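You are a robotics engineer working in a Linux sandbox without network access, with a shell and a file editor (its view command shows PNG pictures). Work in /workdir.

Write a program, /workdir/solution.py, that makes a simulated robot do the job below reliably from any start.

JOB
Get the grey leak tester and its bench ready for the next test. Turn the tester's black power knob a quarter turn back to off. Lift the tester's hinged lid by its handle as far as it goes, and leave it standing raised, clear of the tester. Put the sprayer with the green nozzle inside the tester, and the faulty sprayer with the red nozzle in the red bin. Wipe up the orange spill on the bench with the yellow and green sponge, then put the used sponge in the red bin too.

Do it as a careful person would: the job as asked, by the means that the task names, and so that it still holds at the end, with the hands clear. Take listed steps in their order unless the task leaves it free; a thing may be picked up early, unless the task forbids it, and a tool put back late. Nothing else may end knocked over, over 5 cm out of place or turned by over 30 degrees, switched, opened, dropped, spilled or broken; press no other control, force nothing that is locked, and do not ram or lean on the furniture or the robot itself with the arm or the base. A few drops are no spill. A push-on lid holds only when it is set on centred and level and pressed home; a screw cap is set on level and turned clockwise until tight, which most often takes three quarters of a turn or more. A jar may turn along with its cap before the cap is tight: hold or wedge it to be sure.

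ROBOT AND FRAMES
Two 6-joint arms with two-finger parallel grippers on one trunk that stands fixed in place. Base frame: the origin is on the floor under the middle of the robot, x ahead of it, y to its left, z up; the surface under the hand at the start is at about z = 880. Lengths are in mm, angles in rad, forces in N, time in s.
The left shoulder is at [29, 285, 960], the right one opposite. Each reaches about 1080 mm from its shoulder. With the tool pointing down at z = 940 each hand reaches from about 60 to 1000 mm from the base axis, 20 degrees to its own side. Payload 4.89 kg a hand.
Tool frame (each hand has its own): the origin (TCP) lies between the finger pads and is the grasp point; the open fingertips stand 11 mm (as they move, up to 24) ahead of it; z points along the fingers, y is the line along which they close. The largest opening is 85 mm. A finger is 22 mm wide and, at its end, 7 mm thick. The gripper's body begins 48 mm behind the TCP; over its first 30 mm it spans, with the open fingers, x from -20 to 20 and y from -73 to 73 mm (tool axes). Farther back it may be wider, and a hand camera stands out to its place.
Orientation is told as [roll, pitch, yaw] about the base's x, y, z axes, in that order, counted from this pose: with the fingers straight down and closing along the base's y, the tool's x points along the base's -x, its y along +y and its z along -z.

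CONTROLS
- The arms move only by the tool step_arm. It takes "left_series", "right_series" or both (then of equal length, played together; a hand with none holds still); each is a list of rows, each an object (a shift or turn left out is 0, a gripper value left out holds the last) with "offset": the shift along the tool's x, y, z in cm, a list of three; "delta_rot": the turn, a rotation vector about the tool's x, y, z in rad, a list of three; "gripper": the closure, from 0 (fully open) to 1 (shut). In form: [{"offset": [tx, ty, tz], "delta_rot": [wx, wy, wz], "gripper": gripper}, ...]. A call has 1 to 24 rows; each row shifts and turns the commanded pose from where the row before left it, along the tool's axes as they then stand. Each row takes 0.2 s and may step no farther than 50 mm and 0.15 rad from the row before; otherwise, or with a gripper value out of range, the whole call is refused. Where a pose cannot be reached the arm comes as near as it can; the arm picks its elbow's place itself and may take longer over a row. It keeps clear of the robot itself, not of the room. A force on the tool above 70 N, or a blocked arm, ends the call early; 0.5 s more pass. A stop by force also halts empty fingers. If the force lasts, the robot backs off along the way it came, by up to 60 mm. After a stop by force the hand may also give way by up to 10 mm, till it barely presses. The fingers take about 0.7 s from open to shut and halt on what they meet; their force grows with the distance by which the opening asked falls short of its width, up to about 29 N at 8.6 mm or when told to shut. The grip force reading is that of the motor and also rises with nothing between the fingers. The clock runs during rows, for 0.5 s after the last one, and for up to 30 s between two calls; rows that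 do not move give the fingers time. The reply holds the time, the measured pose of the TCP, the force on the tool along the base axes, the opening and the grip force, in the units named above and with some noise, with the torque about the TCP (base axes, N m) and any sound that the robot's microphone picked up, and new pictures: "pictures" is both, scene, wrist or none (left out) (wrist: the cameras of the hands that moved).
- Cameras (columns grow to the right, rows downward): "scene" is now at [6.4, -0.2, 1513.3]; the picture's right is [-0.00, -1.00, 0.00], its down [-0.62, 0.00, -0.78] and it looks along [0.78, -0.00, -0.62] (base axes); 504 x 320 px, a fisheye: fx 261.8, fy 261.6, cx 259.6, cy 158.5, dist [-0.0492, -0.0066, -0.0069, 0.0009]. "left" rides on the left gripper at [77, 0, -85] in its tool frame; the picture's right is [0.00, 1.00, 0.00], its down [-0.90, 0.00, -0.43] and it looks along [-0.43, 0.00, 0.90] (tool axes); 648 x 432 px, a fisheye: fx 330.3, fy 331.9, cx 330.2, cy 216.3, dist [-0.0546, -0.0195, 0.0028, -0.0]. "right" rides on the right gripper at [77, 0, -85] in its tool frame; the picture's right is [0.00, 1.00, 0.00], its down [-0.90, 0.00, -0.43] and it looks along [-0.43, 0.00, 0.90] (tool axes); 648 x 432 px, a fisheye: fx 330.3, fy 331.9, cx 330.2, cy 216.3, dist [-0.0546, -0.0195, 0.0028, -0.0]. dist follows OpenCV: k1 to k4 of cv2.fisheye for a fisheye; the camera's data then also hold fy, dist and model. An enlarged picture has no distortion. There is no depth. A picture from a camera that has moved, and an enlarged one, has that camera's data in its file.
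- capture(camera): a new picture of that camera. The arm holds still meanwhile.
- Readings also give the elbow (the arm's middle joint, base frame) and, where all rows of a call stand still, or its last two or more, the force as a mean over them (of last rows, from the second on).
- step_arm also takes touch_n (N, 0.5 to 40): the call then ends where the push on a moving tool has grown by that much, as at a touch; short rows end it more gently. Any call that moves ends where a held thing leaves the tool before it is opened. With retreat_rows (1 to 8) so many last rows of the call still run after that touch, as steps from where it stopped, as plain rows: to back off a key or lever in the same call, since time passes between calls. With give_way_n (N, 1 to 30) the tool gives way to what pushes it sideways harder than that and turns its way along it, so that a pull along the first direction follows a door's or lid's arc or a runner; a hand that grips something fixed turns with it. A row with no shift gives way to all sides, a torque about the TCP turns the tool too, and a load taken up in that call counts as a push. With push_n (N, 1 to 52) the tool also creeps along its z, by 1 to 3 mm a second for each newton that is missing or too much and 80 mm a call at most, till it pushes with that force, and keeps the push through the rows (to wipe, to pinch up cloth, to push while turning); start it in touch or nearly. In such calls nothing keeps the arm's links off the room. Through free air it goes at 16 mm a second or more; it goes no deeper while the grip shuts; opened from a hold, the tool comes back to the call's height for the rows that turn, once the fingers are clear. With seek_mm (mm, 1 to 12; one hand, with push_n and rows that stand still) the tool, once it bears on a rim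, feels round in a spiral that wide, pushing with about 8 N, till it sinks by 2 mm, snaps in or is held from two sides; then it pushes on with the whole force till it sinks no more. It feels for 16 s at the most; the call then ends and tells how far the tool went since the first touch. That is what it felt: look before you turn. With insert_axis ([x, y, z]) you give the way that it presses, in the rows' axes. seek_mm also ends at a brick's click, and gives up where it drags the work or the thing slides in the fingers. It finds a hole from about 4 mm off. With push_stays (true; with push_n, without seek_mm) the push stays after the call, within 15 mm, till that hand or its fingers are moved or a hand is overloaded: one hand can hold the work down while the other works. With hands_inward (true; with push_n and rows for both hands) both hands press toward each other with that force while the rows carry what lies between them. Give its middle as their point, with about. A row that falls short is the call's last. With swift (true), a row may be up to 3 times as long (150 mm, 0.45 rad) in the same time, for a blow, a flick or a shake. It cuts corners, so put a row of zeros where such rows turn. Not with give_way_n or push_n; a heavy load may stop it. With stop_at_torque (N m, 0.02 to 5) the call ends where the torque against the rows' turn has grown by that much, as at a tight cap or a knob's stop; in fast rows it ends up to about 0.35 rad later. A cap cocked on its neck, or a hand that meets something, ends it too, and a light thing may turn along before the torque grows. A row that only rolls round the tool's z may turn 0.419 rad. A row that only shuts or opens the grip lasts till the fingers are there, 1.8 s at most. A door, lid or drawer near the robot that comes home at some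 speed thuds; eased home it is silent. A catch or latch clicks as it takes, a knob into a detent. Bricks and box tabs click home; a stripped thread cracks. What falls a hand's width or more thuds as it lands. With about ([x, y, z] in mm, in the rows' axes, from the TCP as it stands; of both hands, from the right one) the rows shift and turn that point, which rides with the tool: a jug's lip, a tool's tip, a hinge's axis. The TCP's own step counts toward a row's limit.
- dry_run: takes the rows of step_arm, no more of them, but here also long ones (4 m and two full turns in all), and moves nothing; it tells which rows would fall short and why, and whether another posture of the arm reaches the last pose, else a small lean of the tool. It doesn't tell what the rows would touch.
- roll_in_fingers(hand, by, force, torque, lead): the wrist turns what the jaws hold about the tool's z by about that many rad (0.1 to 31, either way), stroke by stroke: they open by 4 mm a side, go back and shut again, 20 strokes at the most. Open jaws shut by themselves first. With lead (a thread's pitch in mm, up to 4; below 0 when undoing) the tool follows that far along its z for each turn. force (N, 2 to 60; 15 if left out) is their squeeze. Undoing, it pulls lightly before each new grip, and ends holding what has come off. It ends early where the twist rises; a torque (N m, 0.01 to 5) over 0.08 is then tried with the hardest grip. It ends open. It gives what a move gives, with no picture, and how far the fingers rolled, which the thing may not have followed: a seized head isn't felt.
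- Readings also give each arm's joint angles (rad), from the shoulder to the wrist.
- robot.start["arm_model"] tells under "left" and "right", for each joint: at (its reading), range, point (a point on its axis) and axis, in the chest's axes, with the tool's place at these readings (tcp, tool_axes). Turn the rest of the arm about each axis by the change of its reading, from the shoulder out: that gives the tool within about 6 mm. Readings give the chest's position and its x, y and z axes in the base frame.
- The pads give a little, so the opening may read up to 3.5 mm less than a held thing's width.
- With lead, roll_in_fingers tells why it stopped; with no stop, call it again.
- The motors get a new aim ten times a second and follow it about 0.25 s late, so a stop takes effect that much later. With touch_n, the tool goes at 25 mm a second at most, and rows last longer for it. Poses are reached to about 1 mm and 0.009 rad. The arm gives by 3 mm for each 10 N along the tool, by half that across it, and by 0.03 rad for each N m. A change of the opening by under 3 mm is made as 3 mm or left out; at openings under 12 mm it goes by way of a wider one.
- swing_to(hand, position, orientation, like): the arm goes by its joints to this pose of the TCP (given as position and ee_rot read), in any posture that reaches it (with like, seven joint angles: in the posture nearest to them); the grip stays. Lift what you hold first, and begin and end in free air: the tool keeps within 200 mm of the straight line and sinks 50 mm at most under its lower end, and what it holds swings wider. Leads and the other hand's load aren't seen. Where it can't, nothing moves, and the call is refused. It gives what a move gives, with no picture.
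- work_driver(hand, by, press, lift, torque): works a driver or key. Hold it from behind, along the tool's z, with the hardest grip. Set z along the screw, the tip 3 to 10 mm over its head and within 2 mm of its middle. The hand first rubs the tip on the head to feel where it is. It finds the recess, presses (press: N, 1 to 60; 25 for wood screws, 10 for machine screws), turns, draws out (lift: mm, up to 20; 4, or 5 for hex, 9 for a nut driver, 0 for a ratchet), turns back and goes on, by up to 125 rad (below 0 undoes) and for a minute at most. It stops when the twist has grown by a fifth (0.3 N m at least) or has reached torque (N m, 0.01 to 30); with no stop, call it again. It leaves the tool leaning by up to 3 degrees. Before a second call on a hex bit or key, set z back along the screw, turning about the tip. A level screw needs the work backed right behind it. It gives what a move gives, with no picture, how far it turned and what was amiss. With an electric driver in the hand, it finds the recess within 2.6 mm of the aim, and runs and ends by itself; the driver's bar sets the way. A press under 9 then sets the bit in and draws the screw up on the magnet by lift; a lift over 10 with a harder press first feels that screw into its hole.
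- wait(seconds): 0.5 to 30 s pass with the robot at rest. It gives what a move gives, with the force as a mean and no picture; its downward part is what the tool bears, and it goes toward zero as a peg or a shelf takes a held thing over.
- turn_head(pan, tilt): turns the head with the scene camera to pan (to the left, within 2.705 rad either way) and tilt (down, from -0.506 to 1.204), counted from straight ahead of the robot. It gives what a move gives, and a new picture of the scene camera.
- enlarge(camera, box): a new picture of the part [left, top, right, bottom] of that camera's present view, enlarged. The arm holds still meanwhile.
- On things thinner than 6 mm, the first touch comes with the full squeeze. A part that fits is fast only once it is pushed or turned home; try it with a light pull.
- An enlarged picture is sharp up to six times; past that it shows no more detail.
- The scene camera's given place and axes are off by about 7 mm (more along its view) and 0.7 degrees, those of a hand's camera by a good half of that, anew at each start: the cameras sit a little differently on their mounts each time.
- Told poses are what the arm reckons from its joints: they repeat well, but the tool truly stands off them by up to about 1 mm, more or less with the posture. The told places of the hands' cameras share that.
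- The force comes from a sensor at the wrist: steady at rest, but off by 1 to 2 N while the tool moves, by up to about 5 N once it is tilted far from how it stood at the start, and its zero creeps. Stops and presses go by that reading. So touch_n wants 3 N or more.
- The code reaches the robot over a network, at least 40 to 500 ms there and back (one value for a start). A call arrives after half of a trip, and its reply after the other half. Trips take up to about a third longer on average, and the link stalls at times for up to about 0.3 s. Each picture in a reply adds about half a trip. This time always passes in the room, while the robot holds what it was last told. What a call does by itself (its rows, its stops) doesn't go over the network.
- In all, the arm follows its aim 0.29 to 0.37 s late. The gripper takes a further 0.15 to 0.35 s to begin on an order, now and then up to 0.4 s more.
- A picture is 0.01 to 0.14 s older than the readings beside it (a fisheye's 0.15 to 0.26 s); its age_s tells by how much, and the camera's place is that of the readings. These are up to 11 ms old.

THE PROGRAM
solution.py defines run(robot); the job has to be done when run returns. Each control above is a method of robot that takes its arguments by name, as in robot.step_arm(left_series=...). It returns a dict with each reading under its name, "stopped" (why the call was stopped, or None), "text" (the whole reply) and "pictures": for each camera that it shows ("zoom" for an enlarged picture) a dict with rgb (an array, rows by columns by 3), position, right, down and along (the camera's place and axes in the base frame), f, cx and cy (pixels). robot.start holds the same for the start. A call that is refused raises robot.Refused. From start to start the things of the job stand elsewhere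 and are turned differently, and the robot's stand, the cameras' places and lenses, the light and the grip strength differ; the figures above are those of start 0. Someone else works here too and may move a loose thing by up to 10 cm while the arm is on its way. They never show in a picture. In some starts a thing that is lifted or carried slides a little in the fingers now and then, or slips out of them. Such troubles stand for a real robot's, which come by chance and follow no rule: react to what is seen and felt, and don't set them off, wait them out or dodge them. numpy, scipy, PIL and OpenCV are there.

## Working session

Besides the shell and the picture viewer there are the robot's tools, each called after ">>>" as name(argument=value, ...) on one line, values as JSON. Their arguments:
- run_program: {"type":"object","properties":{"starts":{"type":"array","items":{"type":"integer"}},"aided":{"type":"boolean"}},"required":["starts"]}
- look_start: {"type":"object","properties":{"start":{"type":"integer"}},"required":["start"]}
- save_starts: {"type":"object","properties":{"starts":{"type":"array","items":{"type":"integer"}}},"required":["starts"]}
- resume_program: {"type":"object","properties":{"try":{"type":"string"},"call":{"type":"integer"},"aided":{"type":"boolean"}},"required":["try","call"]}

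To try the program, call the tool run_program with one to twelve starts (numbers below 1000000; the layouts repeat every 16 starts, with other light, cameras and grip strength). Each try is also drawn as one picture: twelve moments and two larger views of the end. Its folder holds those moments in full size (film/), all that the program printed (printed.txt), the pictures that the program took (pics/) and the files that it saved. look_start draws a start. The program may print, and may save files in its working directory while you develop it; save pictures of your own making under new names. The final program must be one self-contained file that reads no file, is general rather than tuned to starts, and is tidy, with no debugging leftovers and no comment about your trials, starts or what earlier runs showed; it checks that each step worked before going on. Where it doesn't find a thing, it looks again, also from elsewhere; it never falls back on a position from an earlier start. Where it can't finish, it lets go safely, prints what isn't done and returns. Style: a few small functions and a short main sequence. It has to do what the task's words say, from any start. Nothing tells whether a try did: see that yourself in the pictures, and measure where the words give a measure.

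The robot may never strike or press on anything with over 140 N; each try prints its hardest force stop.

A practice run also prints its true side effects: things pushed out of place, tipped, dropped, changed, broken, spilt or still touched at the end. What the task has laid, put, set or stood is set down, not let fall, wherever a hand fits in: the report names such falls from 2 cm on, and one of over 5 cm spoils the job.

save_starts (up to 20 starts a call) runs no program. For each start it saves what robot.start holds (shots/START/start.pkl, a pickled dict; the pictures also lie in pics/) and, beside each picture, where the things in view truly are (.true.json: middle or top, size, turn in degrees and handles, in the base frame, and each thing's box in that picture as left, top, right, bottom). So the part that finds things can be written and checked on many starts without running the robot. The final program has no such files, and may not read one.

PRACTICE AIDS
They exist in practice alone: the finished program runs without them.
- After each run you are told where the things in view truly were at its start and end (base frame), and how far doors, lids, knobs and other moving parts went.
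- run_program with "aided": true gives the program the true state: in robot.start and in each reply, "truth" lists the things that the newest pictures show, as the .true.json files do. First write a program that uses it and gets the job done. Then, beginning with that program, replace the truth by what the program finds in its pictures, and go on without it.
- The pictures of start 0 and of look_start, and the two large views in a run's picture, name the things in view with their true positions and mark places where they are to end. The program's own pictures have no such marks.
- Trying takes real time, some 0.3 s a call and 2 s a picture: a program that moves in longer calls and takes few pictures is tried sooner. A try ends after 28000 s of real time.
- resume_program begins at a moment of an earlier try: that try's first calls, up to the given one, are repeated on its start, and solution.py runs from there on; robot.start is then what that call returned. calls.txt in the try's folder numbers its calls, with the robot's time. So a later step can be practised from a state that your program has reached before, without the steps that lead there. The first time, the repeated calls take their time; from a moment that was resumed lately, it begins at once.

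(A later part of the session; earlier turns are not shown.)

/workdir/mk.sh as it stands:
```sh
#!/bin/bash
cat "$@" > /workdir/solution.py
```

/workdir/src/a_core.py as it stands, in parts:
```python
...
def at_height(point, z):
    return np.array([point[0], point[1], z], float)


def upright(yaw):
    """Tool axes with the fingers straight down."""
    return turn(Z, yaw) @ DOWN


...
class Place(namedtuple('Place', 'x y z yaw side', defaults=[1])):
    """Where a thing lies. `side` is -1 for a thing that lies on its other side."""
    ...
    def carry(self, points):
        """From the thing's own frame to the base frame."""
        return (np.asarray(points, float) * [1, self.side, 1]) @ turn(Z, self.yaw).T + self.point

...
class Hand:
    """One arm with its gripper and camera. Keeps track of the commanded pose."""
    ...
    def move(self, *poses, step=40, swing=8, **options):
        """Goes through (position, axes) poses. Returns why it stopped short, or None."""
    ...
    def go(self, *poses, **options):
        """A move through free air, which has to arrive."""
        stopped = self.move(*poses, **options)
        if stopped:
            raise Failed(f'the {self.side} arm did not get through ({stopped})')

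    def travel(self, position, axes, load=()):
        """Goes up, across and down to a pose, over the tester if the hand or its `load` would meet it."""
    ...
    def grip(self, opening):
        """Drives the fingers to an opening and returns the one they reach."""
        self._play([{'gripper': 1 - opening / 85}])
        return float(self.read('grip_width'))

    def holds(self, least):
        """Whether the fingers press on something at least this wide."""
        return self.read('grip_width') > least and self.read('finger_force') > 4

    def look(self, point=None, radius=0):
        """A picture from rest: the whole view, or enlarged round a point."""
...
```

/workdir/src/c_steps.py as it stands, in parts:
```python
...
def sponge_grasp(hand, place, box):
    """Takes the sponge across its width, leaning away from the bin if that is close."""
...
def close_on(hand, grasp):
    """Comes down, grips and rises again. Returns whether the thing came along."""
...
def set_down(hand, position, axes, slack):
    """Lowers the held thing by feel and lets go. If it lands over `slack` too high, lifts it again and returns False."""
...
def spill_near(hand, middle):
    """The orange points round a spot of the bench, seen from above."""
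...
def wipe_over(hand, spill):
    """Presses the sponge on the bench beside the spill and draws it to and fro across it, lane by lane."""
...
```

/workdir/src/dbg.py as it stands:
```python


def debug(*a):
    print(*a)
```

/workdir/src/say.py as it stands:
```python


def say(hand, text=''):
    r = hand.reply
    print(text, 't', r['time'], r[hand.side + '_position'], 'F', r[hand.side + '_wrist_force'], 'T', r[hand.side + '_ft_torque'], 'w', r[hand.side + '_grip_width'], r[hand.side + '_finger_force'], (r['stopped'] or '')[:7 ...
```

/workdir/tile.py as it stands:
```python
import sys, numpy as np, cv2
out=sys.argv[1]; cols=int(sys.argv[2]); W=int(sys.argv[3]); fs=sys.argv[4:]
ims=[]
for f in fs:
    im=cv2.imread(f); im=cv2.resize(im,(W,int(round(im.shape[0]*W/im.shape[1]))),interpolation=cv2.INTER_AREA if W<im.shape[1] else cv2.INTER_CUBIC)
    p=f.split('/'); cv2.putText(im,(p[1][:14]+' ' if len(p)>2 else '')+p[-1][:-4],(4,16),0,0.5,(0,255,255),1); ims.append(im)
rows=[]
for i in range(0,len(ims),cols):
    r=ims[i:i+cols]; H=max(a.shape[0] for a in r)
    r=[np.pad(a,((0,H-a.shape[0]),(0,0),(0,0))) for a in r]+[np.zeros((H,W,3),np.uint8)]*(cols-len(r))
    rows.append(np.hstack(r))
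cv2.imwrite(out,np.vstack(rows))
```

View /workdir/v/b.png

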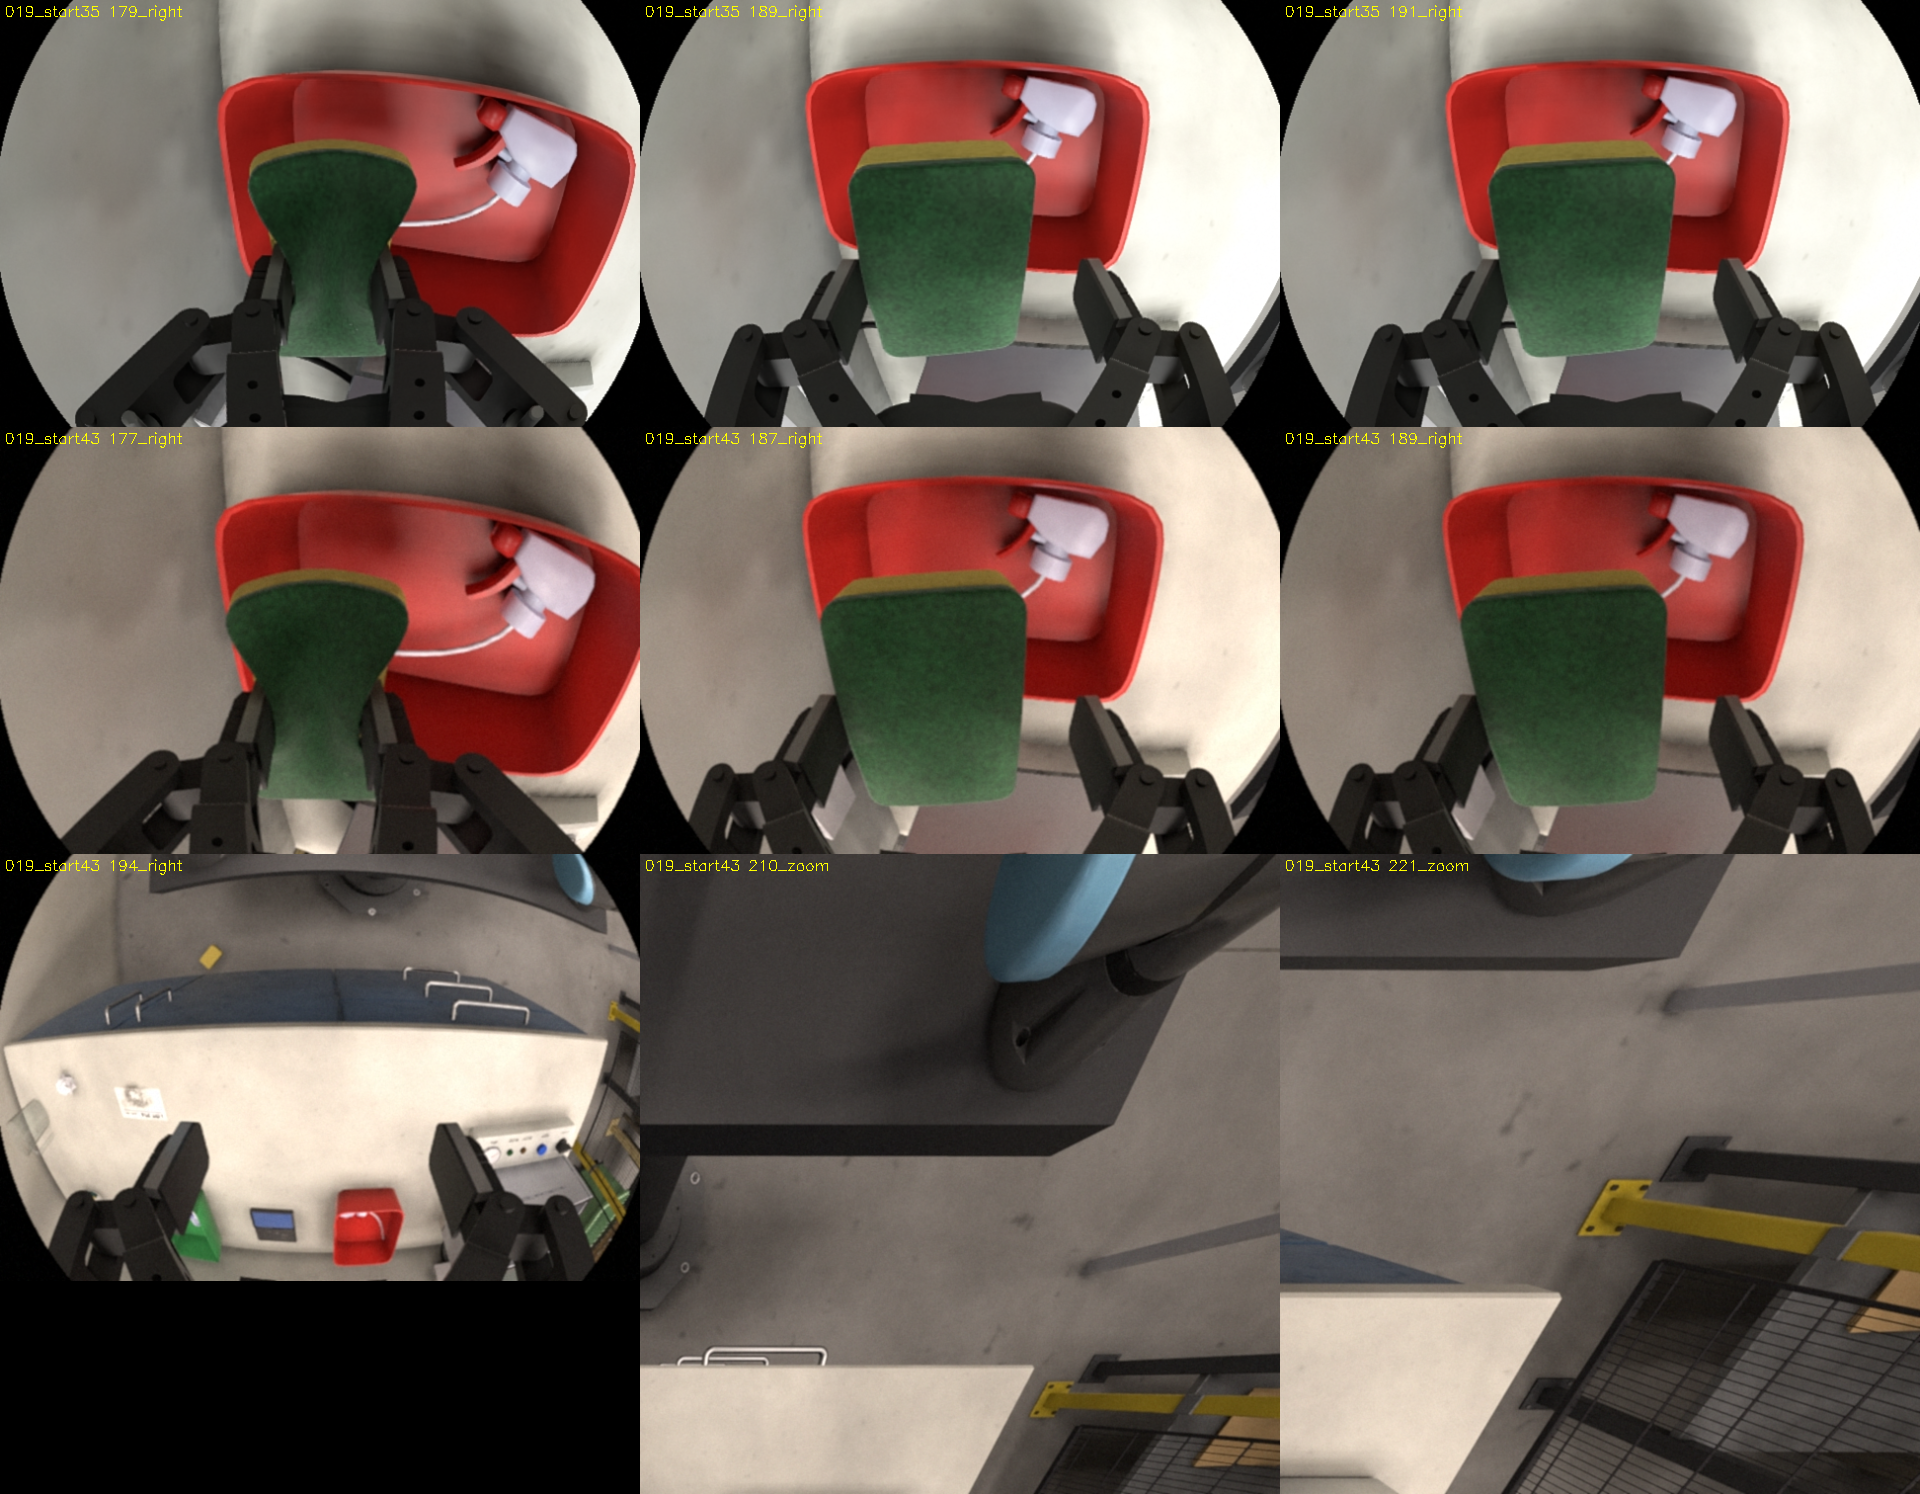

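```bash
cd /workdir && cat > src/x2.py <<'EOF'

def run(robot):
    right = Hand(robot, 'right')
    box=Place(936.2,-151.7,880,0)
    position,axes=box.carry([32, -8, 40]), upright(box.yaw + 90)
    above=right.position,axes
    for _ in range(2):
        right.move((position - 12 * Z, axes), step=4, touch_n=4); say(right,'low')
    right.look()
    for o in (45,55,65,75,85):
        right.grip(o); say(right,o); right.look()
    right.go((right.position+10*Z,axes),step=4); say(right,'up'); right.look()
    right.go(above,step=15); say(right,'up'); right.look()
EOF
./mk.sh src/a_core.py src/dbg.py src/b_vision.py src/c_steps.py src/say.py src/x2.py
```

```text
(no output)
```

>>> resume_program(try="019_start35", call=147)

```text
start 35: the program ran to its end; ended at 316 s after 28 calls; force stops 0; side effects: sponge is still touched; picture: runs/020_start35/film.png
truly, at the start (base frame, mm): tester power switch middle [698.0, 335.0, 944.0], turned to 90.0 degrees (shut 0.0, open 90.0); tester lid middle [855.0, 220.0, 1109.0], turned to -0.0 degrees (shut 0.0, open 100.0); green tipped sprayer middle [546.0, 61.0, 891.0], turned -95.0 degrees; red tipped sprayer middle [489.0, 325.0, 891.0], turned -90.0 degrees; red reject bin top [935.0, -150.0, 883.0], turned -90.0 degrees; sponge middle [720.0, -178.0, 896.0]
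truly, at the end (base frame, mm): tester power switch middle [698.0, 335.0, 944.0], turned to -0.0 degrees (shut 0.0, open 90.0); tester lid middle [991.0, 220.0, 1233.0], turned to 100.0 degrees (shut 0.0, open 100.0); green tipped sprayer middle [885.0, 226.0, 943.0], turned -126.0 degrees; red tipped sprayer middle [934.0, -144.0, 895.0], turned 170.0 degrees; red reject bin top [934.0, -150.0, 883.0], turned -90.0 degrees; sponge middle [982.0, -156.0, 1012.0]; red reject bin middle [934.0, -150.0, 920.0], turned -90.0 degrees; sprayer trigger middle [900.0, -172.0, 896.0], turned to -0.0 degrees (shut 0.0, open 20.0); ink pad middle [970.0, -380.0, 888.0], turned -90.0 degrees; sprayer trigger middle [896.0, 184.0, 944.0], turned to -0.0 degrees (shut 0.0, open 20.0); trigger sprayer middle [858.0, -573.0, 942.0], turned 14.0 degrees
truly, parts that move: tester power switch turns from 0 (shut) to 90 (open) degrees: 90 at the start, -0 to 90 on the way, -0 at the end; tester lid turns from 0 (shut) to 100 (open) degrees: -0 at the start, -0 to 100 on the way, 100 at the end; sprayer trigger turns from 0 (shut) to 20 (open) degrees: -0 at the start, -0 to -0 on the way, -0 at the end; sprayer trigger turns from 0 (shut) to 20 (open) degrees: -0 at the start, -0 to -0 on the way, -0 at the end; test button slides from 0 (shut) to 4 (open) mm: -0 at the start, -0 to -0 on the way, -0 at the end; top drawer slides from 0 (shut) to 420 (open) mm: 0 at the start, 0 to 0 on the way, 0 at the end; sprayer trigger turns from 0 (shut) to 20 (open) degrees: -0 at the start, -0 to -0 on the way, -0 at the end; middle drawer slides from 0 (shut) to 420 (open) mm: 0 at the start, 0 to 0 on the way, 0 at the end
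low t 293.4 [968.6, -158.9, 925.0] F [-0.3, 1.0, 2.3] T [-0.04, -0.03, -0.01] w 32.0 10.1 stopped in row 6 (right hand): the force on the tool changed by as muc
low t 294.9 [968.9, -159.5, 923.6] F [-0.7, 0.4, 2.4] T [0.02, -0.09, -0.01] w 32.0 10.5 stopped in row 4 (right hand): the force on the tool changed by as muc
45 t 297.6 [968.5, -159.3, 921.8] F [-0.4, 0.4, 1.4] T [-0.04, -0.07, -0.01] w 46.4 5.5 
55 t 300.9 [968.4, -159.4, 921.5] F [-0.1, 0.1, 0.3] T [0.01, -0.03, 0.01] w 56.3 3.7 
65 t 303.4 [969.3, -159.4, 921.4] F [-0.7, 0.0, -0.7] T [0.0, -0.12, -0.01] w 65.3 0.0 
75 t 306.1 [969.2, -159.4, 921.4] F [-0.8, 0.1, -0.4] T [-0.02, -0.09, -0.01] w 75.2 0.0 
85 t 308.8 [969.1, -159.4, 921.4] F [-0.7, 0.4, -0.7] T [-0.06, -0.08, -0.01] w 85.1 0.1 
up t 311.5 [969.0, -159.6, 931.3] F [-0.7, 0.1, -0.9] T [-0.02, -0.05, 0.0] w 85.1 0.1 
up t 315.0 [966.2, -159.1, 1029.6] F [-1.4, 0.0, -1.0] T [-0.03, -0.14, -0.03] w 85.1 0.1
```

```bash
cd /workdir && cat runs/020_start35/printed.txt; python tile.py v/b.png 3 640 $(ls runs/020_start35/pics/*.png | tail -9)
```

```text
low t 293.4 [968.6, -158.9, 925.0] F [-0.3, 1.0, 2.3] T [-0.04, -0.03, -0.01] w 32.0 10.1 stopped in row 6 (right hand): the force on the tool changed by as muc
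low t 294.9 [968.9, -159.5, 923.6] F [-0.7, 0.4, 2.4] T [0.02, -0.09, -0.01] w 32.0 10.5 stopped in row 4 (right hand): the force on the tool changed by as muc
45 t 297.6 [968.5, -159.3, 921.8] F [-0.4, 0.4, 1.4] T [-0.04, -0.07, -0.01] w 46.4 5.5 
55 t 300.9 [968.4, -159.4, 921.5] F [-0.1, 0.1, 0.3] T [0.01, -0.03, 0.01] w 56.3 3.7 
65 t 303.4 [969.3, -159.4, 921.4] F [-0.7, 0.0, -0.7] T [0.0, -0.12, -0.01] w 65.3 0.0 
75 t 306.1 [969.2, -159.4, 921.4] F [-0.8, 0.1, -0.4] T [-0.02, -0.09, -0.01] w 75.2 0.0 
85 t 308.8 [969.1, -159.4, 921.4] F [-0.7, 0.4, -0.7] T [-0.06, -0.08, -0.01] w 85.1 0.1 
up t 311.5 [969.0, -159.6, 931.3] F [-0.7, 0.1, -0.9] T [-0.02, -0.05, 0.0] w 85.1 0.1 
up t 315.0 [966.2, -159.1, 1029.6] F [-1.4, 0.0, -1.0] T [-0.03, -0.14, -0.03] w 85.1 0.1 
```

View /workdir/v/b.png

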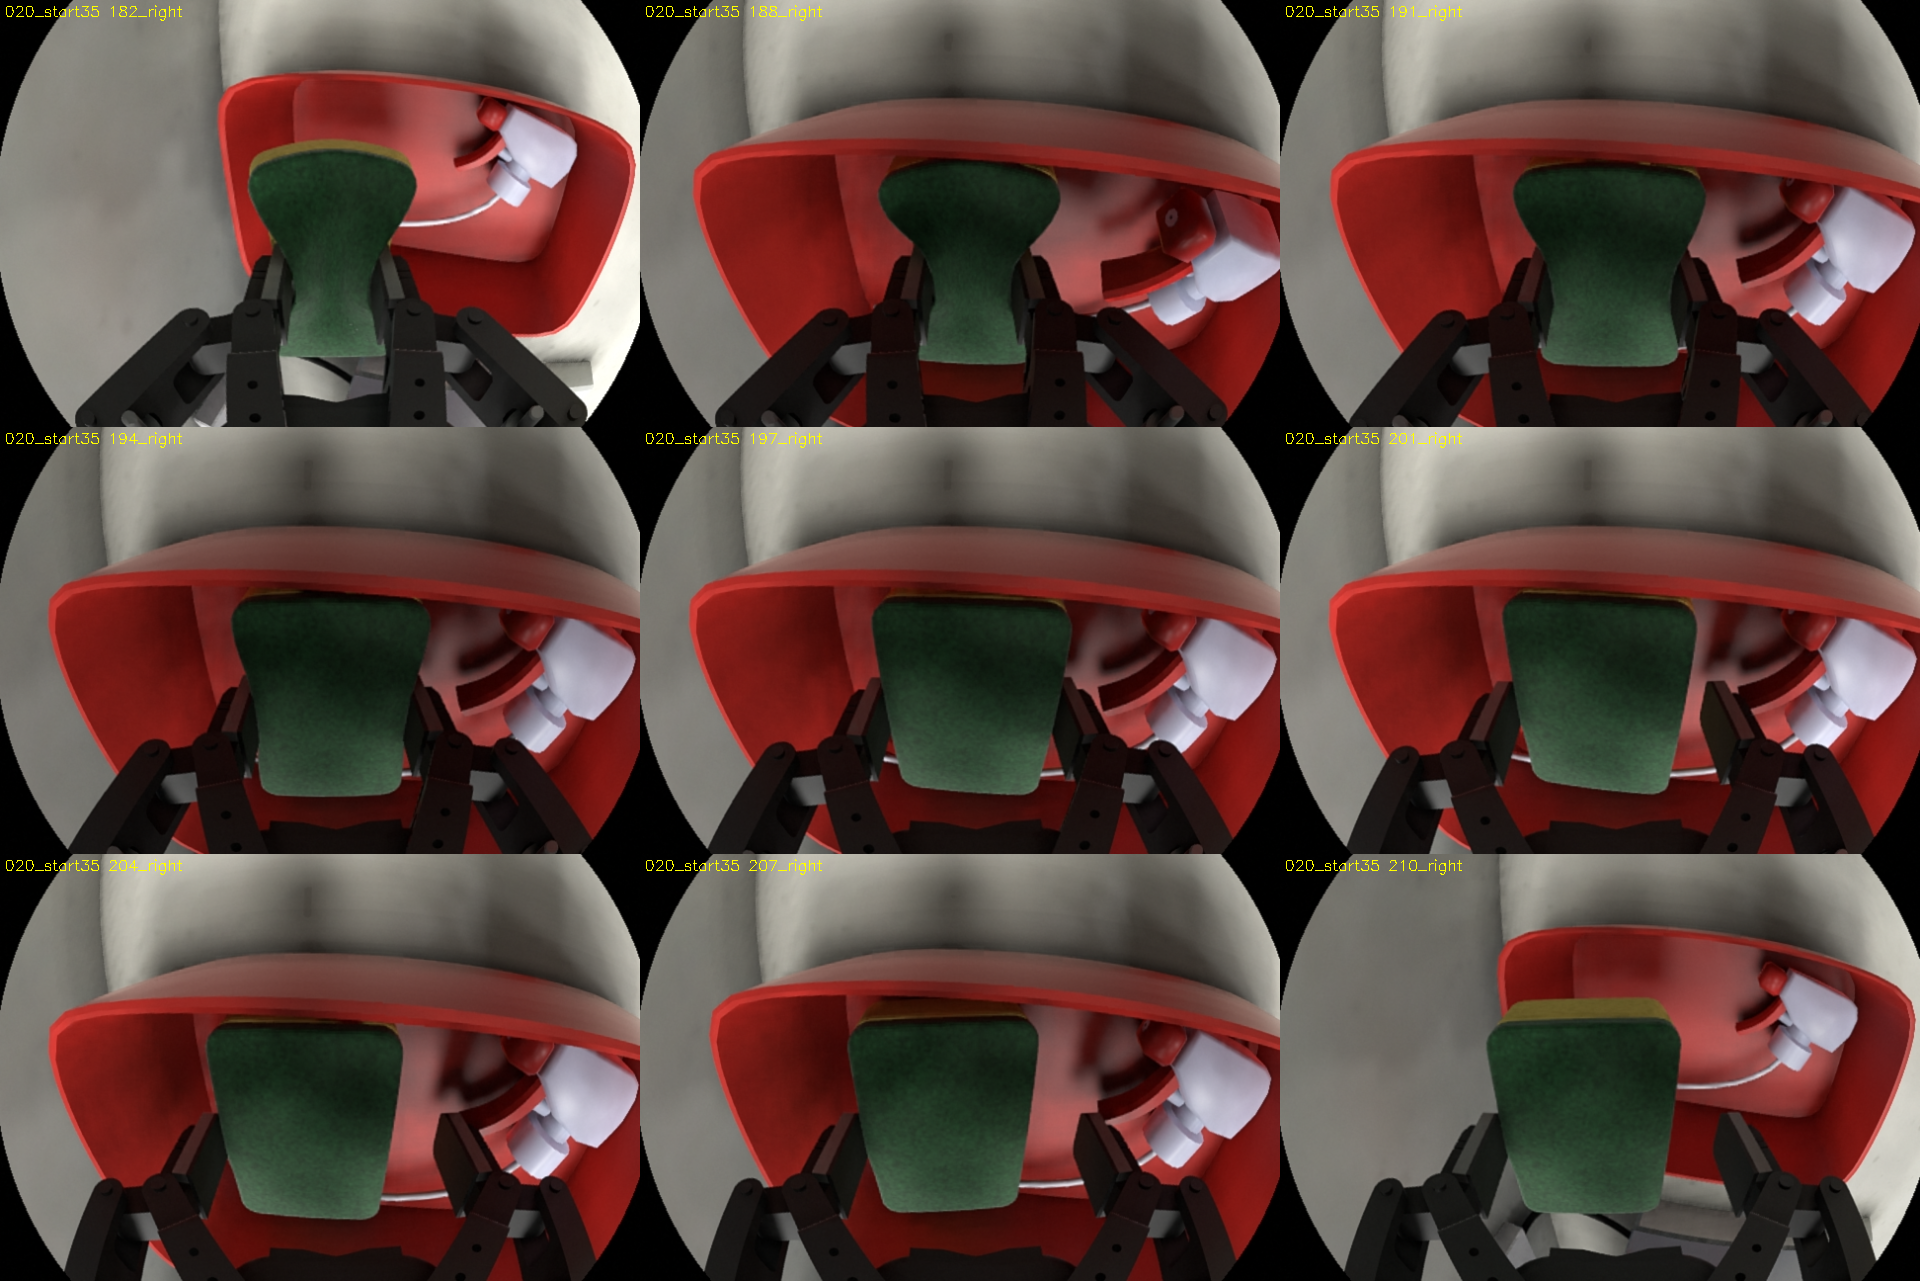

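```bash
cd /workdir && grep -n "" runs/019_start35/calls.txt | sed -n 118,147p | cut -c1-60 | tr '\n' ';'; cat > src/x2.py <<'EOF'

def run(robot):
    right = Hand(robot, 'right')
    robot.enlarge(camera='right',box=[200,170,460,400])
    right.grip(85); say(right,'open'); right.look()
    robot.enlarge(camera='right',box=[170,170,400,400])
EOF
./mk.sh src/a_core.py src/dbg.py src/b_vision.py src/c_steps.py src/say.py src/x2.py
```

```text
118:118 221.3 s step_arm;119:119 222.4 s wait;120:120 222.5 s enlarge;121:121 223.6 s step_arm;122:122 226.4 s step_arm;123:123 227.5 s wait;124:124 227.6 s capture;125:125 229.1 s wait;126:126 229.2 s enlarge;127:127 233.2 s step_arm;128:128 234.3 s wait;129:129 234.4 s enlarge;130:130 236.0 s step_arm;131:131 237.1 s step_arm;132:132 240.5 s step_arm;133:133 243.0 s step_arm;134:134 244.6 s step_arm;135:135 247.1 s step_arm;136:136 250.6 s step_arm;137:137 256.2 s step_arm;138:138 261.7 s step_arm;139:139 267.3 s step_arm;140:140 272.9 s step_arm;141:141 274.9 s step_arm;142:142 277.4 s step_arm;143:143 278.6 s wait;144:144 278.7 s enlarge;145:145 283.2 s step_arm;146:146 284.3 s wait;147:147 284.5 s capture;
```

>>> resume_program(try="019_start35", call=147)

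```text
start 35: the program ran to its end; ended at 289 s after 7 calls; force stops 0; side effects: sponge was dropped, not set down; sponge was let fall 10 cm into its place; picture: runs/021_start35/film.png
truly, at the start (base frame, mm): tester power switch middle [698.0, 335.0, 944.0], turned to 90.0 degrees (shut 0.0, open 90.0); tester lid middle [855.0, 220.0, 1109.0], turned to -0.0 degrees (shut 0.0, open 100.0); green tipped sprayer middle [546.0, 61.0, 891.0], turned -95.0 degrees; red tipped sprayer middle [489.0, 325.0, 891.0], turned -90.0 degrees; red reject bin top [935.0, -150.0, 883.0], turned -90.0 degrees; sponge middle [720.0, -178.0, 896.0]
truly, at the end (base frame, mm): tester power switch middle [698.0, 335.0, 944.0], turned to -0.0 degrees (shut 0.0, open 90.0); tester lid middle [991.0, 220.0, 1233.0], turned to 100.0 degrees (shut 0.0, open 100.0); green tipped sprayer middle [885.0, 226.0, 943.0], turned -126.0 degrees; red tipped sprayer middle [930.0, -147.0, 894.0], turned 174.0 degrees; red reject bin top [934.0, -150.0, 883.0], turned -90.0 degrees; sponge middle [956.0, -156.0, 905.0]; red reject bin middle [934.0, -150.0, 920.0], turned -90.0 degrees; sprayer trigger middle [899.0, -176.0, 896.0], turned to -0.0 degrees (shut 0.0, open 20.0); ink pad middle [970.0, -380.0, 888.0], turned -90.0 degrees; sprayer trigger middle [896.0, 184.0, 944.0], turned to -0.0 degrees (shut 0.0, open 20.0)
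truly, parts that move: tester power switch turns from 0 (shut) to 90 (open) degrees: 90 at the start, -0 to 90 on the way, -0 at the end; tester lid turns from 0 (shut) to 100 (open) degrees: -0 at the start, -0 to 100 on the way, 100 at the end; sprayer trigger turns from 0 (shut) to 20 (open) degrees: -0 at the start, -0 to -0 on the way, -0 at the end; sprayer trigger turns from 0 (shut) to 20 (open) degrees: -0 at the start, -0 to -0 on the way, -0 at the end; sprayer trigger turns from 0 (shut) to 20 (open) degrees: -0 at the start, -0 to -0 on the way, -0 at the end
open t 287.9 [966.5, -159.3, 1030.3] F [-1.2, 0.5, -0.6] T [-0.04, -0.15, -0.02] w 85.1 0.1
```

```bash
cd /workdir && R=$(ls -d runs/02* | tail -1); echo $R; python tile.py v/b.png 3 640 $(ls $R/pics/*.png | tail -3) runs/019_start35/pics/158_zoom.png runs/019_start35/pics/176_zoom.png runs/019_start43/pics/174_zoom.png
```

```text
runs/021_start35
```

View /workdir/v/b.png

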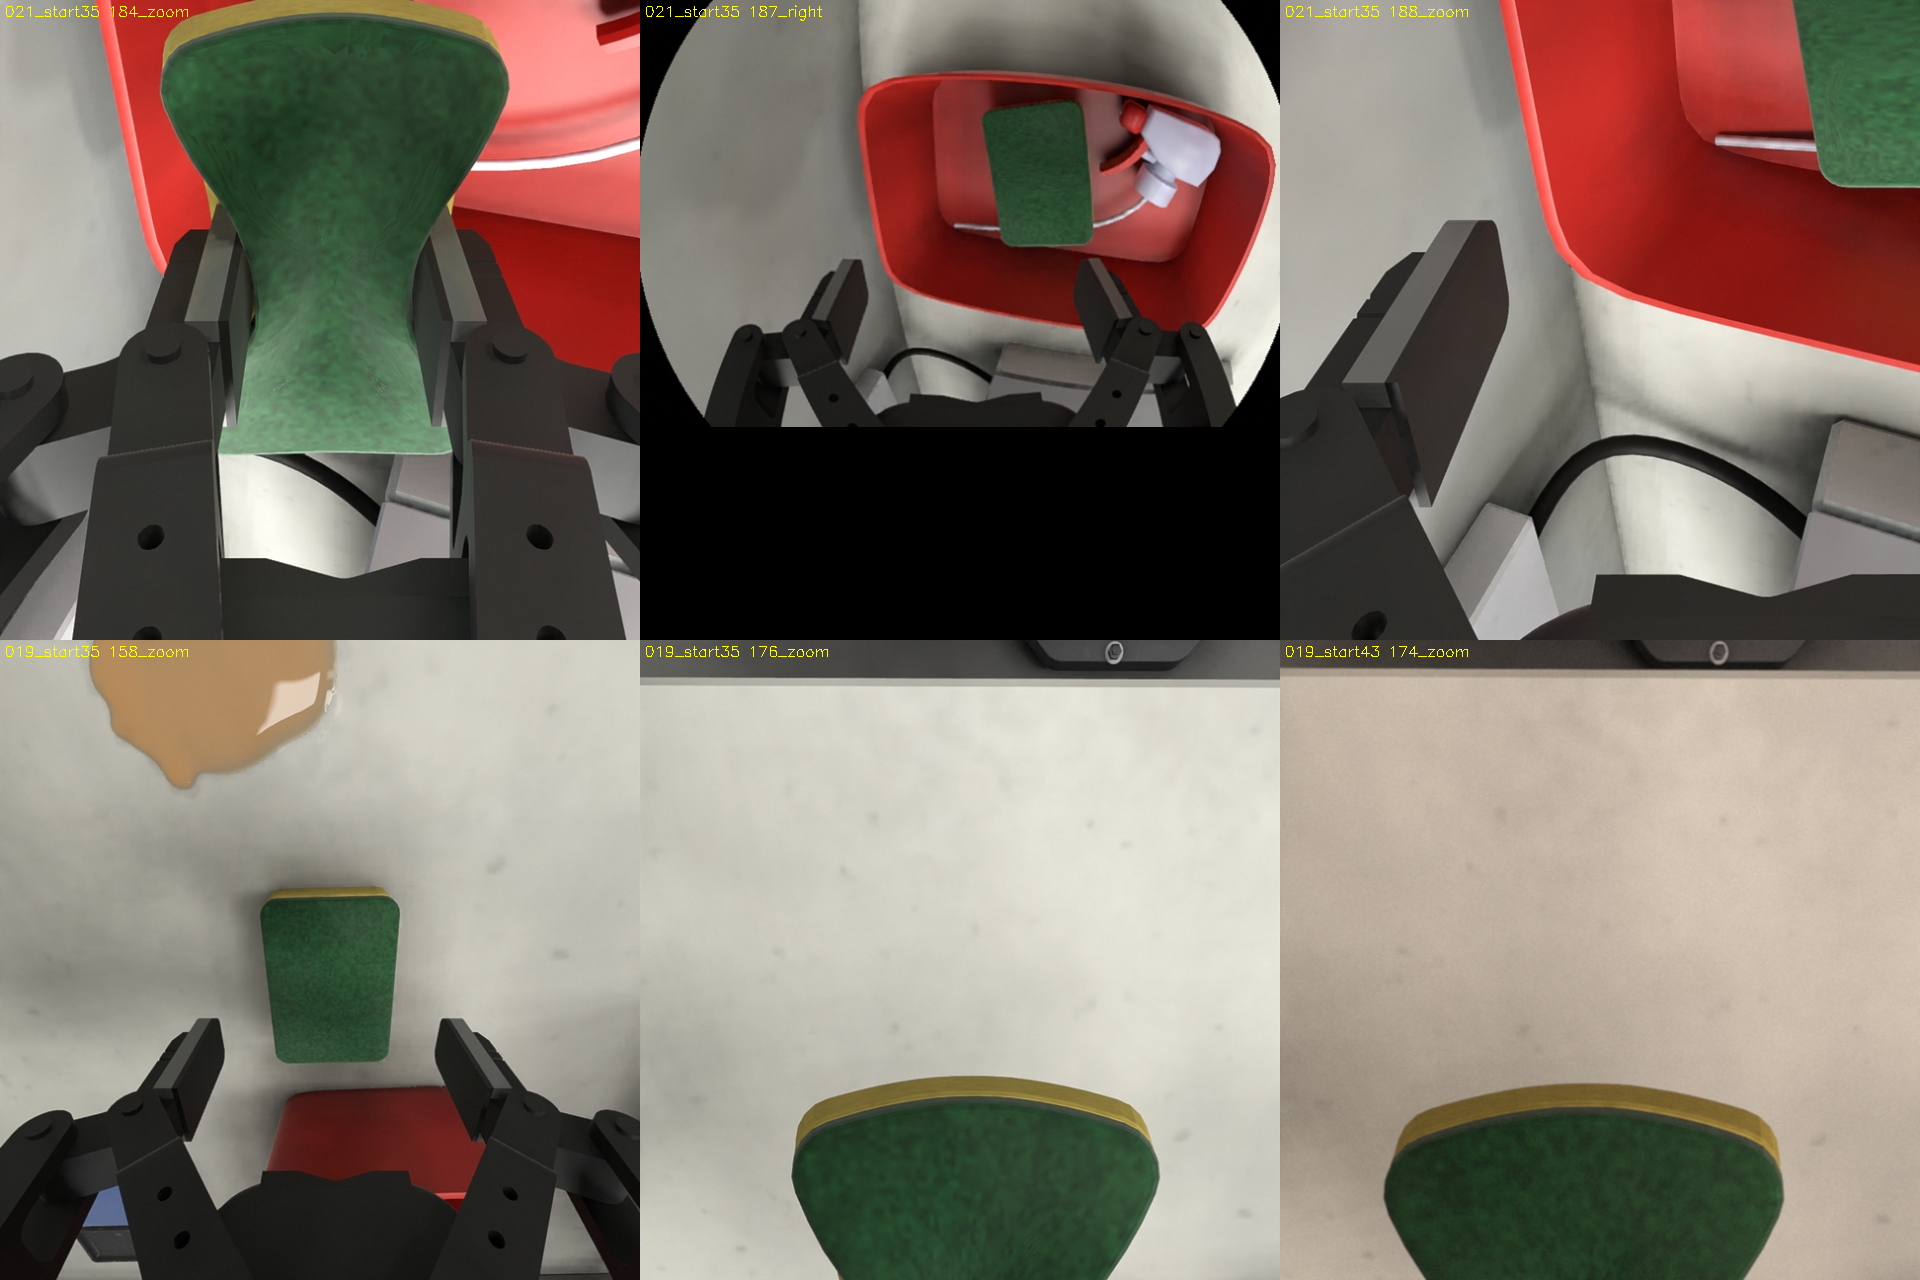

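```bash
cd /workdir && cat > src/x2.py <<'EOF'

def run(robot):
    right = Hand(robot, 'right')
    box=Place(936.2,-151.7,880,0)
    position,axes=box.carry([32, -8, 40]), upright(box.yaw + 90)
    above=right.position,axes
    for z in (945,940,935,930):
        right.move((at_height(position,z), axes), step=8); robot.wait(seconds=1); right.reply=robot.wait(seconds=1); say(right,'low')
    right.grip(75); right.look()
    right.go(above,step=15); say(right,'up'); right.look()
EOF
./mk.sh src/a_core.py src/dbg.py src/b_vision.py src/c_steps.py src/say.py src/x2.py
```

```text
(no output)
```

>>> resume_program(try="019_start35", call=147)

```text
start 35: the program ran to its end; ended at 312 s after 20 calls; force stops 0; side effects: none; picture: runs/022_start35/film.png
truly, at the start (base frame, mm): tester power switch middle [698.0, 335.0, 944.0], turned to 90.0 degrees (shut 0.0, open 90.0); tester lid middle [855.0, 220.0, 1109.0], turned to -0.0 degrees (shut 0.0, open 100.0); green tipped sprayer middle [546.0, 61.0, 891.0], turned -95.0 degrees; red tipped sprayer middle [489.0, 325.0, 891.0], turned -90.0 degrees; red reject bin top [935.0, -150.0, 883.0], turned -90.0 degrees; sponge middle [720.0, -178.0, 896.0]
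truly, at the end (base frame, mm): tester power switch middle [698.0, 335.0, 944.0], turned to -0.0 degrees (shut 0.0, open 90.0); tester lid middle [991.0, 220.0, 1233.0], turned to 100.0 degrees (shut 0.0, open 100.0); green tipped sprayer middle [885.0, 226.0, 943.0], turned -126.0 degrees; red tipped sprayer middle [935.0, -148.0, 895.0], turned 174.0 degrees; red reject bin top [934.0, -150.0, 883.0], turned -90.0 degrees; sponge middle [977.0, -155.0, 900.0]; red reject bin middle [934.0, -150.0, 920.0], turned -90.0 degrees; sprayer trigger middle [903.0, -177.0, 896.0], turned to -0.0 degrees (shut 0.0, open 20.0); ink pad middle [970.0, -380.0, 888.0], turned -90.0 degrees; sprayer trigger middle [896.0, 184.0, 944.0], turned to -0.0 degrees (shut 0.0, open 20.0)
truly, parts that move: tester power switch turns from 0 (shut) to 90 (open) degrees: 90 at the start, -0 to 90 on the way, -0 at the end; tester lid turns from 0 (shut) to 100 (open) degrees: -0 at the start, -0 to 100 on the way, 100 at the end; sprayer trigger turns from 0 (shut) to 20 (open) degrees: -0 at the start, -0 to -0 on the way, -0 at the end; sprayer trigger turns from 0 (shut) to 20 (open) degrees: -0 at the start, -0 to -0 on the way, -0 at the end; sprayer trigger turns from 0 (shut) to 20 (open) degrees: -0 at the start, -0 to -0 on the way, -0 at the end; sprayer trigger turns from 0 (shut) to 20 (open) degrees: -0 at the start, -0 to -0 on the way, -0 at the end; sprayer trigger turns from 0 (shut) to 20 (open) degrees: -0 at the start, -0 to -0 on the way, -0 at the end; sprayer trigger turns from 0 (shut) to 20 (open) degrees: -0 at the start, -0 to -0 on the way, -0 at the end
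low t 292.1 [969.5, -159.6, 945.0] F [-0.8, 0.3, -0.4] T [-0.01, -0.11, -0.02] w 31.7 9.8 
low t 296.6 [969.2, -159.8, 939.9] F [-1.0, 0.0, -0.6] T [0.02, -0.15, 0.01] w 31.7 9.6 
low t 301.0 [969.4, -159.5, 935.0] F [-1.4, 0.0, -0.4] T [0.02, -0.16, 0.0] w 31.7 9.4 
low t 305.5 [969.2, -159.6, 930.1] F [-1.0, 0.6, 0.7] T [-0.05, -0.11, -0.02] w 31.7 9.1 
up t 310.6 [966.2, -159.6, 1029.5] F [-0.5, 0.6, -1.0] T [-0.06, -0.06, -0.03] w 74.9 0.0
```

```bash
cd /workdir && cat > src/x2.py <<'EOF'

def run(robot):
    right = Hand(robot, 'right')
    box=Place(936.2,-151.7,880,0)
    g=sponge_grasp(right,Place(718.5, -178.2, 880.0, -1.1),box)._replace(squeeze=42)
    print(close_on(right,g))
    spill=np.array([[535,-180,880],[625,-270,880.]])
    wipe_over(right,spill); say(right)
    print(len(spill_near(right,spill.mean(0))))
    position,axes=box.carry([32, -8, 40]), upright(box.yaw + 90)
    right.travel(at_height(position,1030),axes); right.look()
    set_down(right,position,axes,45); right.look()
EOF
./mk.sh src/a_core.py src/dbg.py src/b_vision.py src/c_steps.py src/say.py src/x2.py
```

```text
(no output)
```

>>> resume_program(try="019_start35", call=129)

```text
start 35: the program ran to its end; ended at 297 s after 26 calls; force stops 0; side effects: sponge is still touched; picture: runs/023_start35/film.png
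truly, at the start (base frame, mm): tester power switch middle [698.0, 335.0, 944.0], turned to 90.0 degrees (shut 0.0, open 90.0); tester lid middle [855.0, 220.0, 1109.0], turned to -0.0 degrees (shut 0.0, open 100.0); green tipped sprayer middle [546.0, 61.0, 891.0], turned -95.0 degrees; red tipped sprayer middle [489.0, 325.0, 891.0], turned -90.0 degrees; red reject bin top [935.0, -150.0, 883.0], turned -90.0 degrees; sponge middle [720.0, -178.0, 896.0]
truly, at the end (base frame, mm): tester power switch middle [698.0, 335.0, 944.0], turned to -0.0 degrees (shut 0.0, open 90.0); tester lid middle [991.0, 220.0, 1233.0], turned to 100.0 degrees (shut 0.0, open 100.0); green tipped sprayer middle [885.0, 226.0, 943.0], turned -126.0 degrees; red tipped sprayer middle [935.0, -148.0, 895.0], turned 175.0 degrees; red reject bin top [934.0, -150.0, 883.0], turned -90.0 degrees; sponge middle [982.0, -157.0, 1004.0]; red reject bin middle [934.0, -150.0, 920.0], turned -90.0 degrees; sprayer trigger middle [904.0, -178.0, 896.0], turned to -0.0 degrees (shut 0.0, open 20.0); ink pad middle [970.0, -380.0, 888.0], turned -90.0 degrees; sprayer trigger middle [896.0, 184.0, 944.0], turned to -0.0 degrees (shut 0.0, open 20.0); trigger sprayer middle [858.0, -573.0, 942.0], turned 14.0 degrees
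truly, parts that move: tester power switch turns from 0 (shut) to 90 (open) degrees: 90 at the start, -0 to 90 on the way, -0 at the end; tester lid turns from 0 (shut) to 100 (open) degrees: -0 at the start, -0 to 100 on the way, 100 at the end; sprayer trigger turns from 0 (shut) to 20 (open) degrees: -0 at the start, -0 to -0 on the way, -0 at the end; sprayer trigger turns from 0 (shut) to 20 (open) degrees: -0 at the start, -0 to -0 on the way, -0 at the end; test button slides from 0 (shut) to 4 (open) mm: -0 at the start, -0 to -0 on the way, -0 at the end; top drawer slides from 0 (shut) to 420 (open) mm: 0 at the start, 0 to 0 on the way, 0 at the end; sprayer trigger turns from 0 (shut) to 20 (open) degrees: -0 at the start, -0 to -0 on the way, -0 at the end; middle drawer slides from 0 (shut) to 420 (open) mm: 0 at the start, 0 to 0 on the way, 0 at the end
down [0. 0. 0.] None
grip 44.5 7.7 243.3
True
press [ 580.9 -135.4  914.9] [-0.9  0.3  3.2]
wiped [ 600.  -135.   914.9] [-0.4 -1.7  2.7]
 t 274.5 [599.1, -135.1, 915.1] F [-0.4, -1.7, 2.7] T [0.0, -0.08, -0.01] w 44.0 7.4 
spill []
0
lower [0.4 0.1 1.8] [-0.6  0.3  1.9] [ 0.03 -0.08 -0.02] 44.0
```

```bash
cd /workdir && cat > src/x2.py <<'EOF'

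def run(robot):
    right = Hand(robot, 'right')
    box=Place(936.2,-151.7,880,0)
    position,axes=box.carry([32, -8, 50]), upright(box.yaw + 90)
    say(right,'begin')
    for i in range(4):
        right.go((right.position+30*Z,axes),step=15); right.look()
        right.grip(30); say(right,'feel')
        if not right.holds(26): break
        right.move((position, axes), step=4, touch_n=4); say(right,'low')
        right.grip(75)
    right.go((at_height(position,1030),axes),step=15); right.look()
EOF
./mk.sh src/a_core.py src/dbg.py src/b_vision.py src/c_steps.py src/say.py src/x2.py
```

```text
(no output)
```

>>> resume_program(try="019_start35", call=150)

```text
start 35: the program ran to its end; ended at 309 s after 15 calls; force stops 0; side effects: none; picture: runs/024_start35/film.png
truly, at the start (base frame, mm): tester power switch middle [698.0, 335.0, 944.0], turned to 90.0 degrees (shut 0.0, open 90.0); tester lid middle [855.0, 220.0, 1109.0], turned to -0.0 degrees (shut 0.0, open 100.0); green tipped sprayer middle [546.0, 61.0, 891.0], turned -95.0 degrees; red tipped sprayer middle [489.0, 325.0, 891.0], turned -90.0 degrees; red reject bin top [935.0, -150.0, 883.0], turned -90.0 degrees; sponge middle [720.0, -178.0, 896.0]
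truly, at the end (base frame, mm): tester power switch middle [698.0, 335.0, 944.0], turned to -0.0 degrees (shut 0.0, open 90.0); tester lid middle [991.0, 220.0, 1233.0], turned to 100.0 degrees (shut 0.0, open 100.0); green tipped sprayer middle [885.0, 226.0, 943.0], turned -126.0 degrees; red tipped sprayer middle [935.0, -148.0, 895.0], turned 174.0 degrees; red reject bin top [934.0, -150.0, 883.0], turned -90.0 degrees; sponge middle [975.0, -157.0, 900.0]; red reject bin middle [934.0, -150.0, 920.0], turned -90.0 degrees; sprayer trigger middle [904.0, -177.0, 896.0], turned to -0.0 degrees (shut 0.0, open 20.0); ink pad middle [970.0, -380.0, 888.0], turned -90.0 degrees; sprayer trigger middle [896.0, 184.0, 944.0], turned to -0.0 degrees (shut 0.0, open 20.0)
truly, parts that move: tester power switch turns from 0 (shut) to 90 (open) degrees: 90 at the start, -0 to 90 on the way, -0 at the end; tester lid turns from 0 (shut) to 100 (open) degrees: -0 at the start, -0 to 100 on the way, 100 at the end; sprayer trigger turns from 0 (shut) to 20 (open) degrees: -0 at the start, -0 to -0 on the way, -0 at the end; sprayer trigger turns from 0 (shut) to 20 (open) degrees: -0 at the start, -0 to -0 on the way, -0 at the end; sprayer trigger turns from 0 (shut) to 20 (open) degrees: -0 at the start, -0 to -0 on the way, -0 at the end; sprayer trigger turns from 0 (shut) to 20 (open) degrees: -0 at the start, -0 to -0 on the way, -0 at the end; sprayer trigger turns from 0 (shut) to 20 (open) degrees: -0 at the start, -0 to -0 on the way, -0 at the end
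begin t 294.4 [968.1, -160.2, 923.8] F [-0.1, 1.2, 3.1] T [0.01, -0.07, 0.01] w 32.0 10.6 
feel t 298.1 [968.4, -160.4, 952.1] F [-0.8, 0.6, -1.0] T [-0.07, -0.14, -0.04] w 31.7 9.7 
low t 300.0 [968.1, -159.6, 929.6] F [-1.2, 0.6, -0.3] T [-0.05, -0.16, -0.01] w 31.7 9.4 
feel t 305.7 [968.1, -159.1, 959.4] F [-1.0, -0.4, -0.1] T [0.04, -0.11, 0.0] w 29.6 0.0
```

>>> resume_program(try="019_start35", call=151)

```text
start 35: the program ran to its end; ended at 304 s after 9 calls; force stops 0; side effects: sponge is still touched; picture: runs/025_start35/film.png
truly, at the start (base frame, mm): tester power switch middle [698.0, 335.0, 944.0], turned to 90.0 degrees (shut 0.0, open 90.0); tester lid middle [855.0, 220.0, 1109.0], turned to -0.0 degrees (shut 0.0, open 100.0); green tipped sprayer middle [546.0, 61.0, 891.0], turned -95.0 degrees; red tipped sprayer middle [489.0, 325.0, 891.0], turned -90.0 degrees; red reject bin top [935.0, -150.0, 883.0], turned -90.0 degrees; sponge middle [720.0, -178.0, 896.0]
truly, at the end (base frame, mm): tester power switch middle [698.0, 335.0, 944.0], turned to -0.0 degrees (shut 0.0, open 90.0); tester lid middle [991.0, 220.0, 1233.0], turned to 100.0 degrees (shut 0.0, open 100.0); green tipped sprayer middle [885.0, 226.0, 943.0], turned -126.0 degrees; red tipped sprayer middle [932.0, -147.0, 895.0], turned 175.0 degrees; red reject bin top [934.0, -150.0, 883.0], turned -90.0 degrees; sponge middle [966.0, -156.0, 988.0]; red reject bin middle [934.0, -150.0, 920.0], turned -90.0 degrees; sprayer trigger middle [901.0, -177.0, 896.0], turned to -0.0 degrees (shut 0.0, open 20.0); ink pad middle [970.0, -380.0, 888.0], turned -90.0 degrees; sprayer trigger middle [896.0, 184.0, 944.0], turned to -0.0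 degrees (shut 0.0, open 20.0)
truly, parts that move: tester power switch turns from 0 (shut) to 90 (open) degrees: 90 at the start, -0 to 90 on the way, -0 at the end; tester lid turns from 0 (shut) to 100 (open) degrees: -0 at the start, -0 to 100 on the way, 100 at the end; sprayer trigger turns from 0 (shut) to 20 (open) degrees: -0 at the start, -0 to -0 on the way, -0 at the end; sprayer trigger turns from 0 (shut) to 20 (open) degrees: -0 at the start, -0 to -0 on the way, -0 at the end; sprayer trigger turns from 0 (shut) to 20 (open) degrees: -0 at the start, -0 to -0 on the way, -0 at the end; sprayer trigger turns from 0 (shut) to 20 (open) degrees: -0 at the start, -0 to -0 on the way, -0 at the end; sprayer trigger turns from 0 (shut) to 20 (open) degrees: -0 at the start, -0 to -0 on the way, -0 at the end; sprayer trigger turns from 0 (shut) to 20 (open) degrees: -0 at the start, -0 to -0 on the way, -0 at the end
begin t 295.9 [968.2, -160.3, 921.7] F [-1.0, 0.0, 0.0] T [0.01, -0.12, 0.01] w 75.2 0.0 
feel t 300.3 [968.0, -160.2, 951.8] F [-1.0, -0.5, -0.7] T [0.08, -0.1, 0.0] w 30.4 0.1
```

```bash
cd /workdir && R=runs/025_start35; python tile.py v/b.png 3 640 $(ls $R/pics/*.png | tail -3)
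```

```text
(no output)
```

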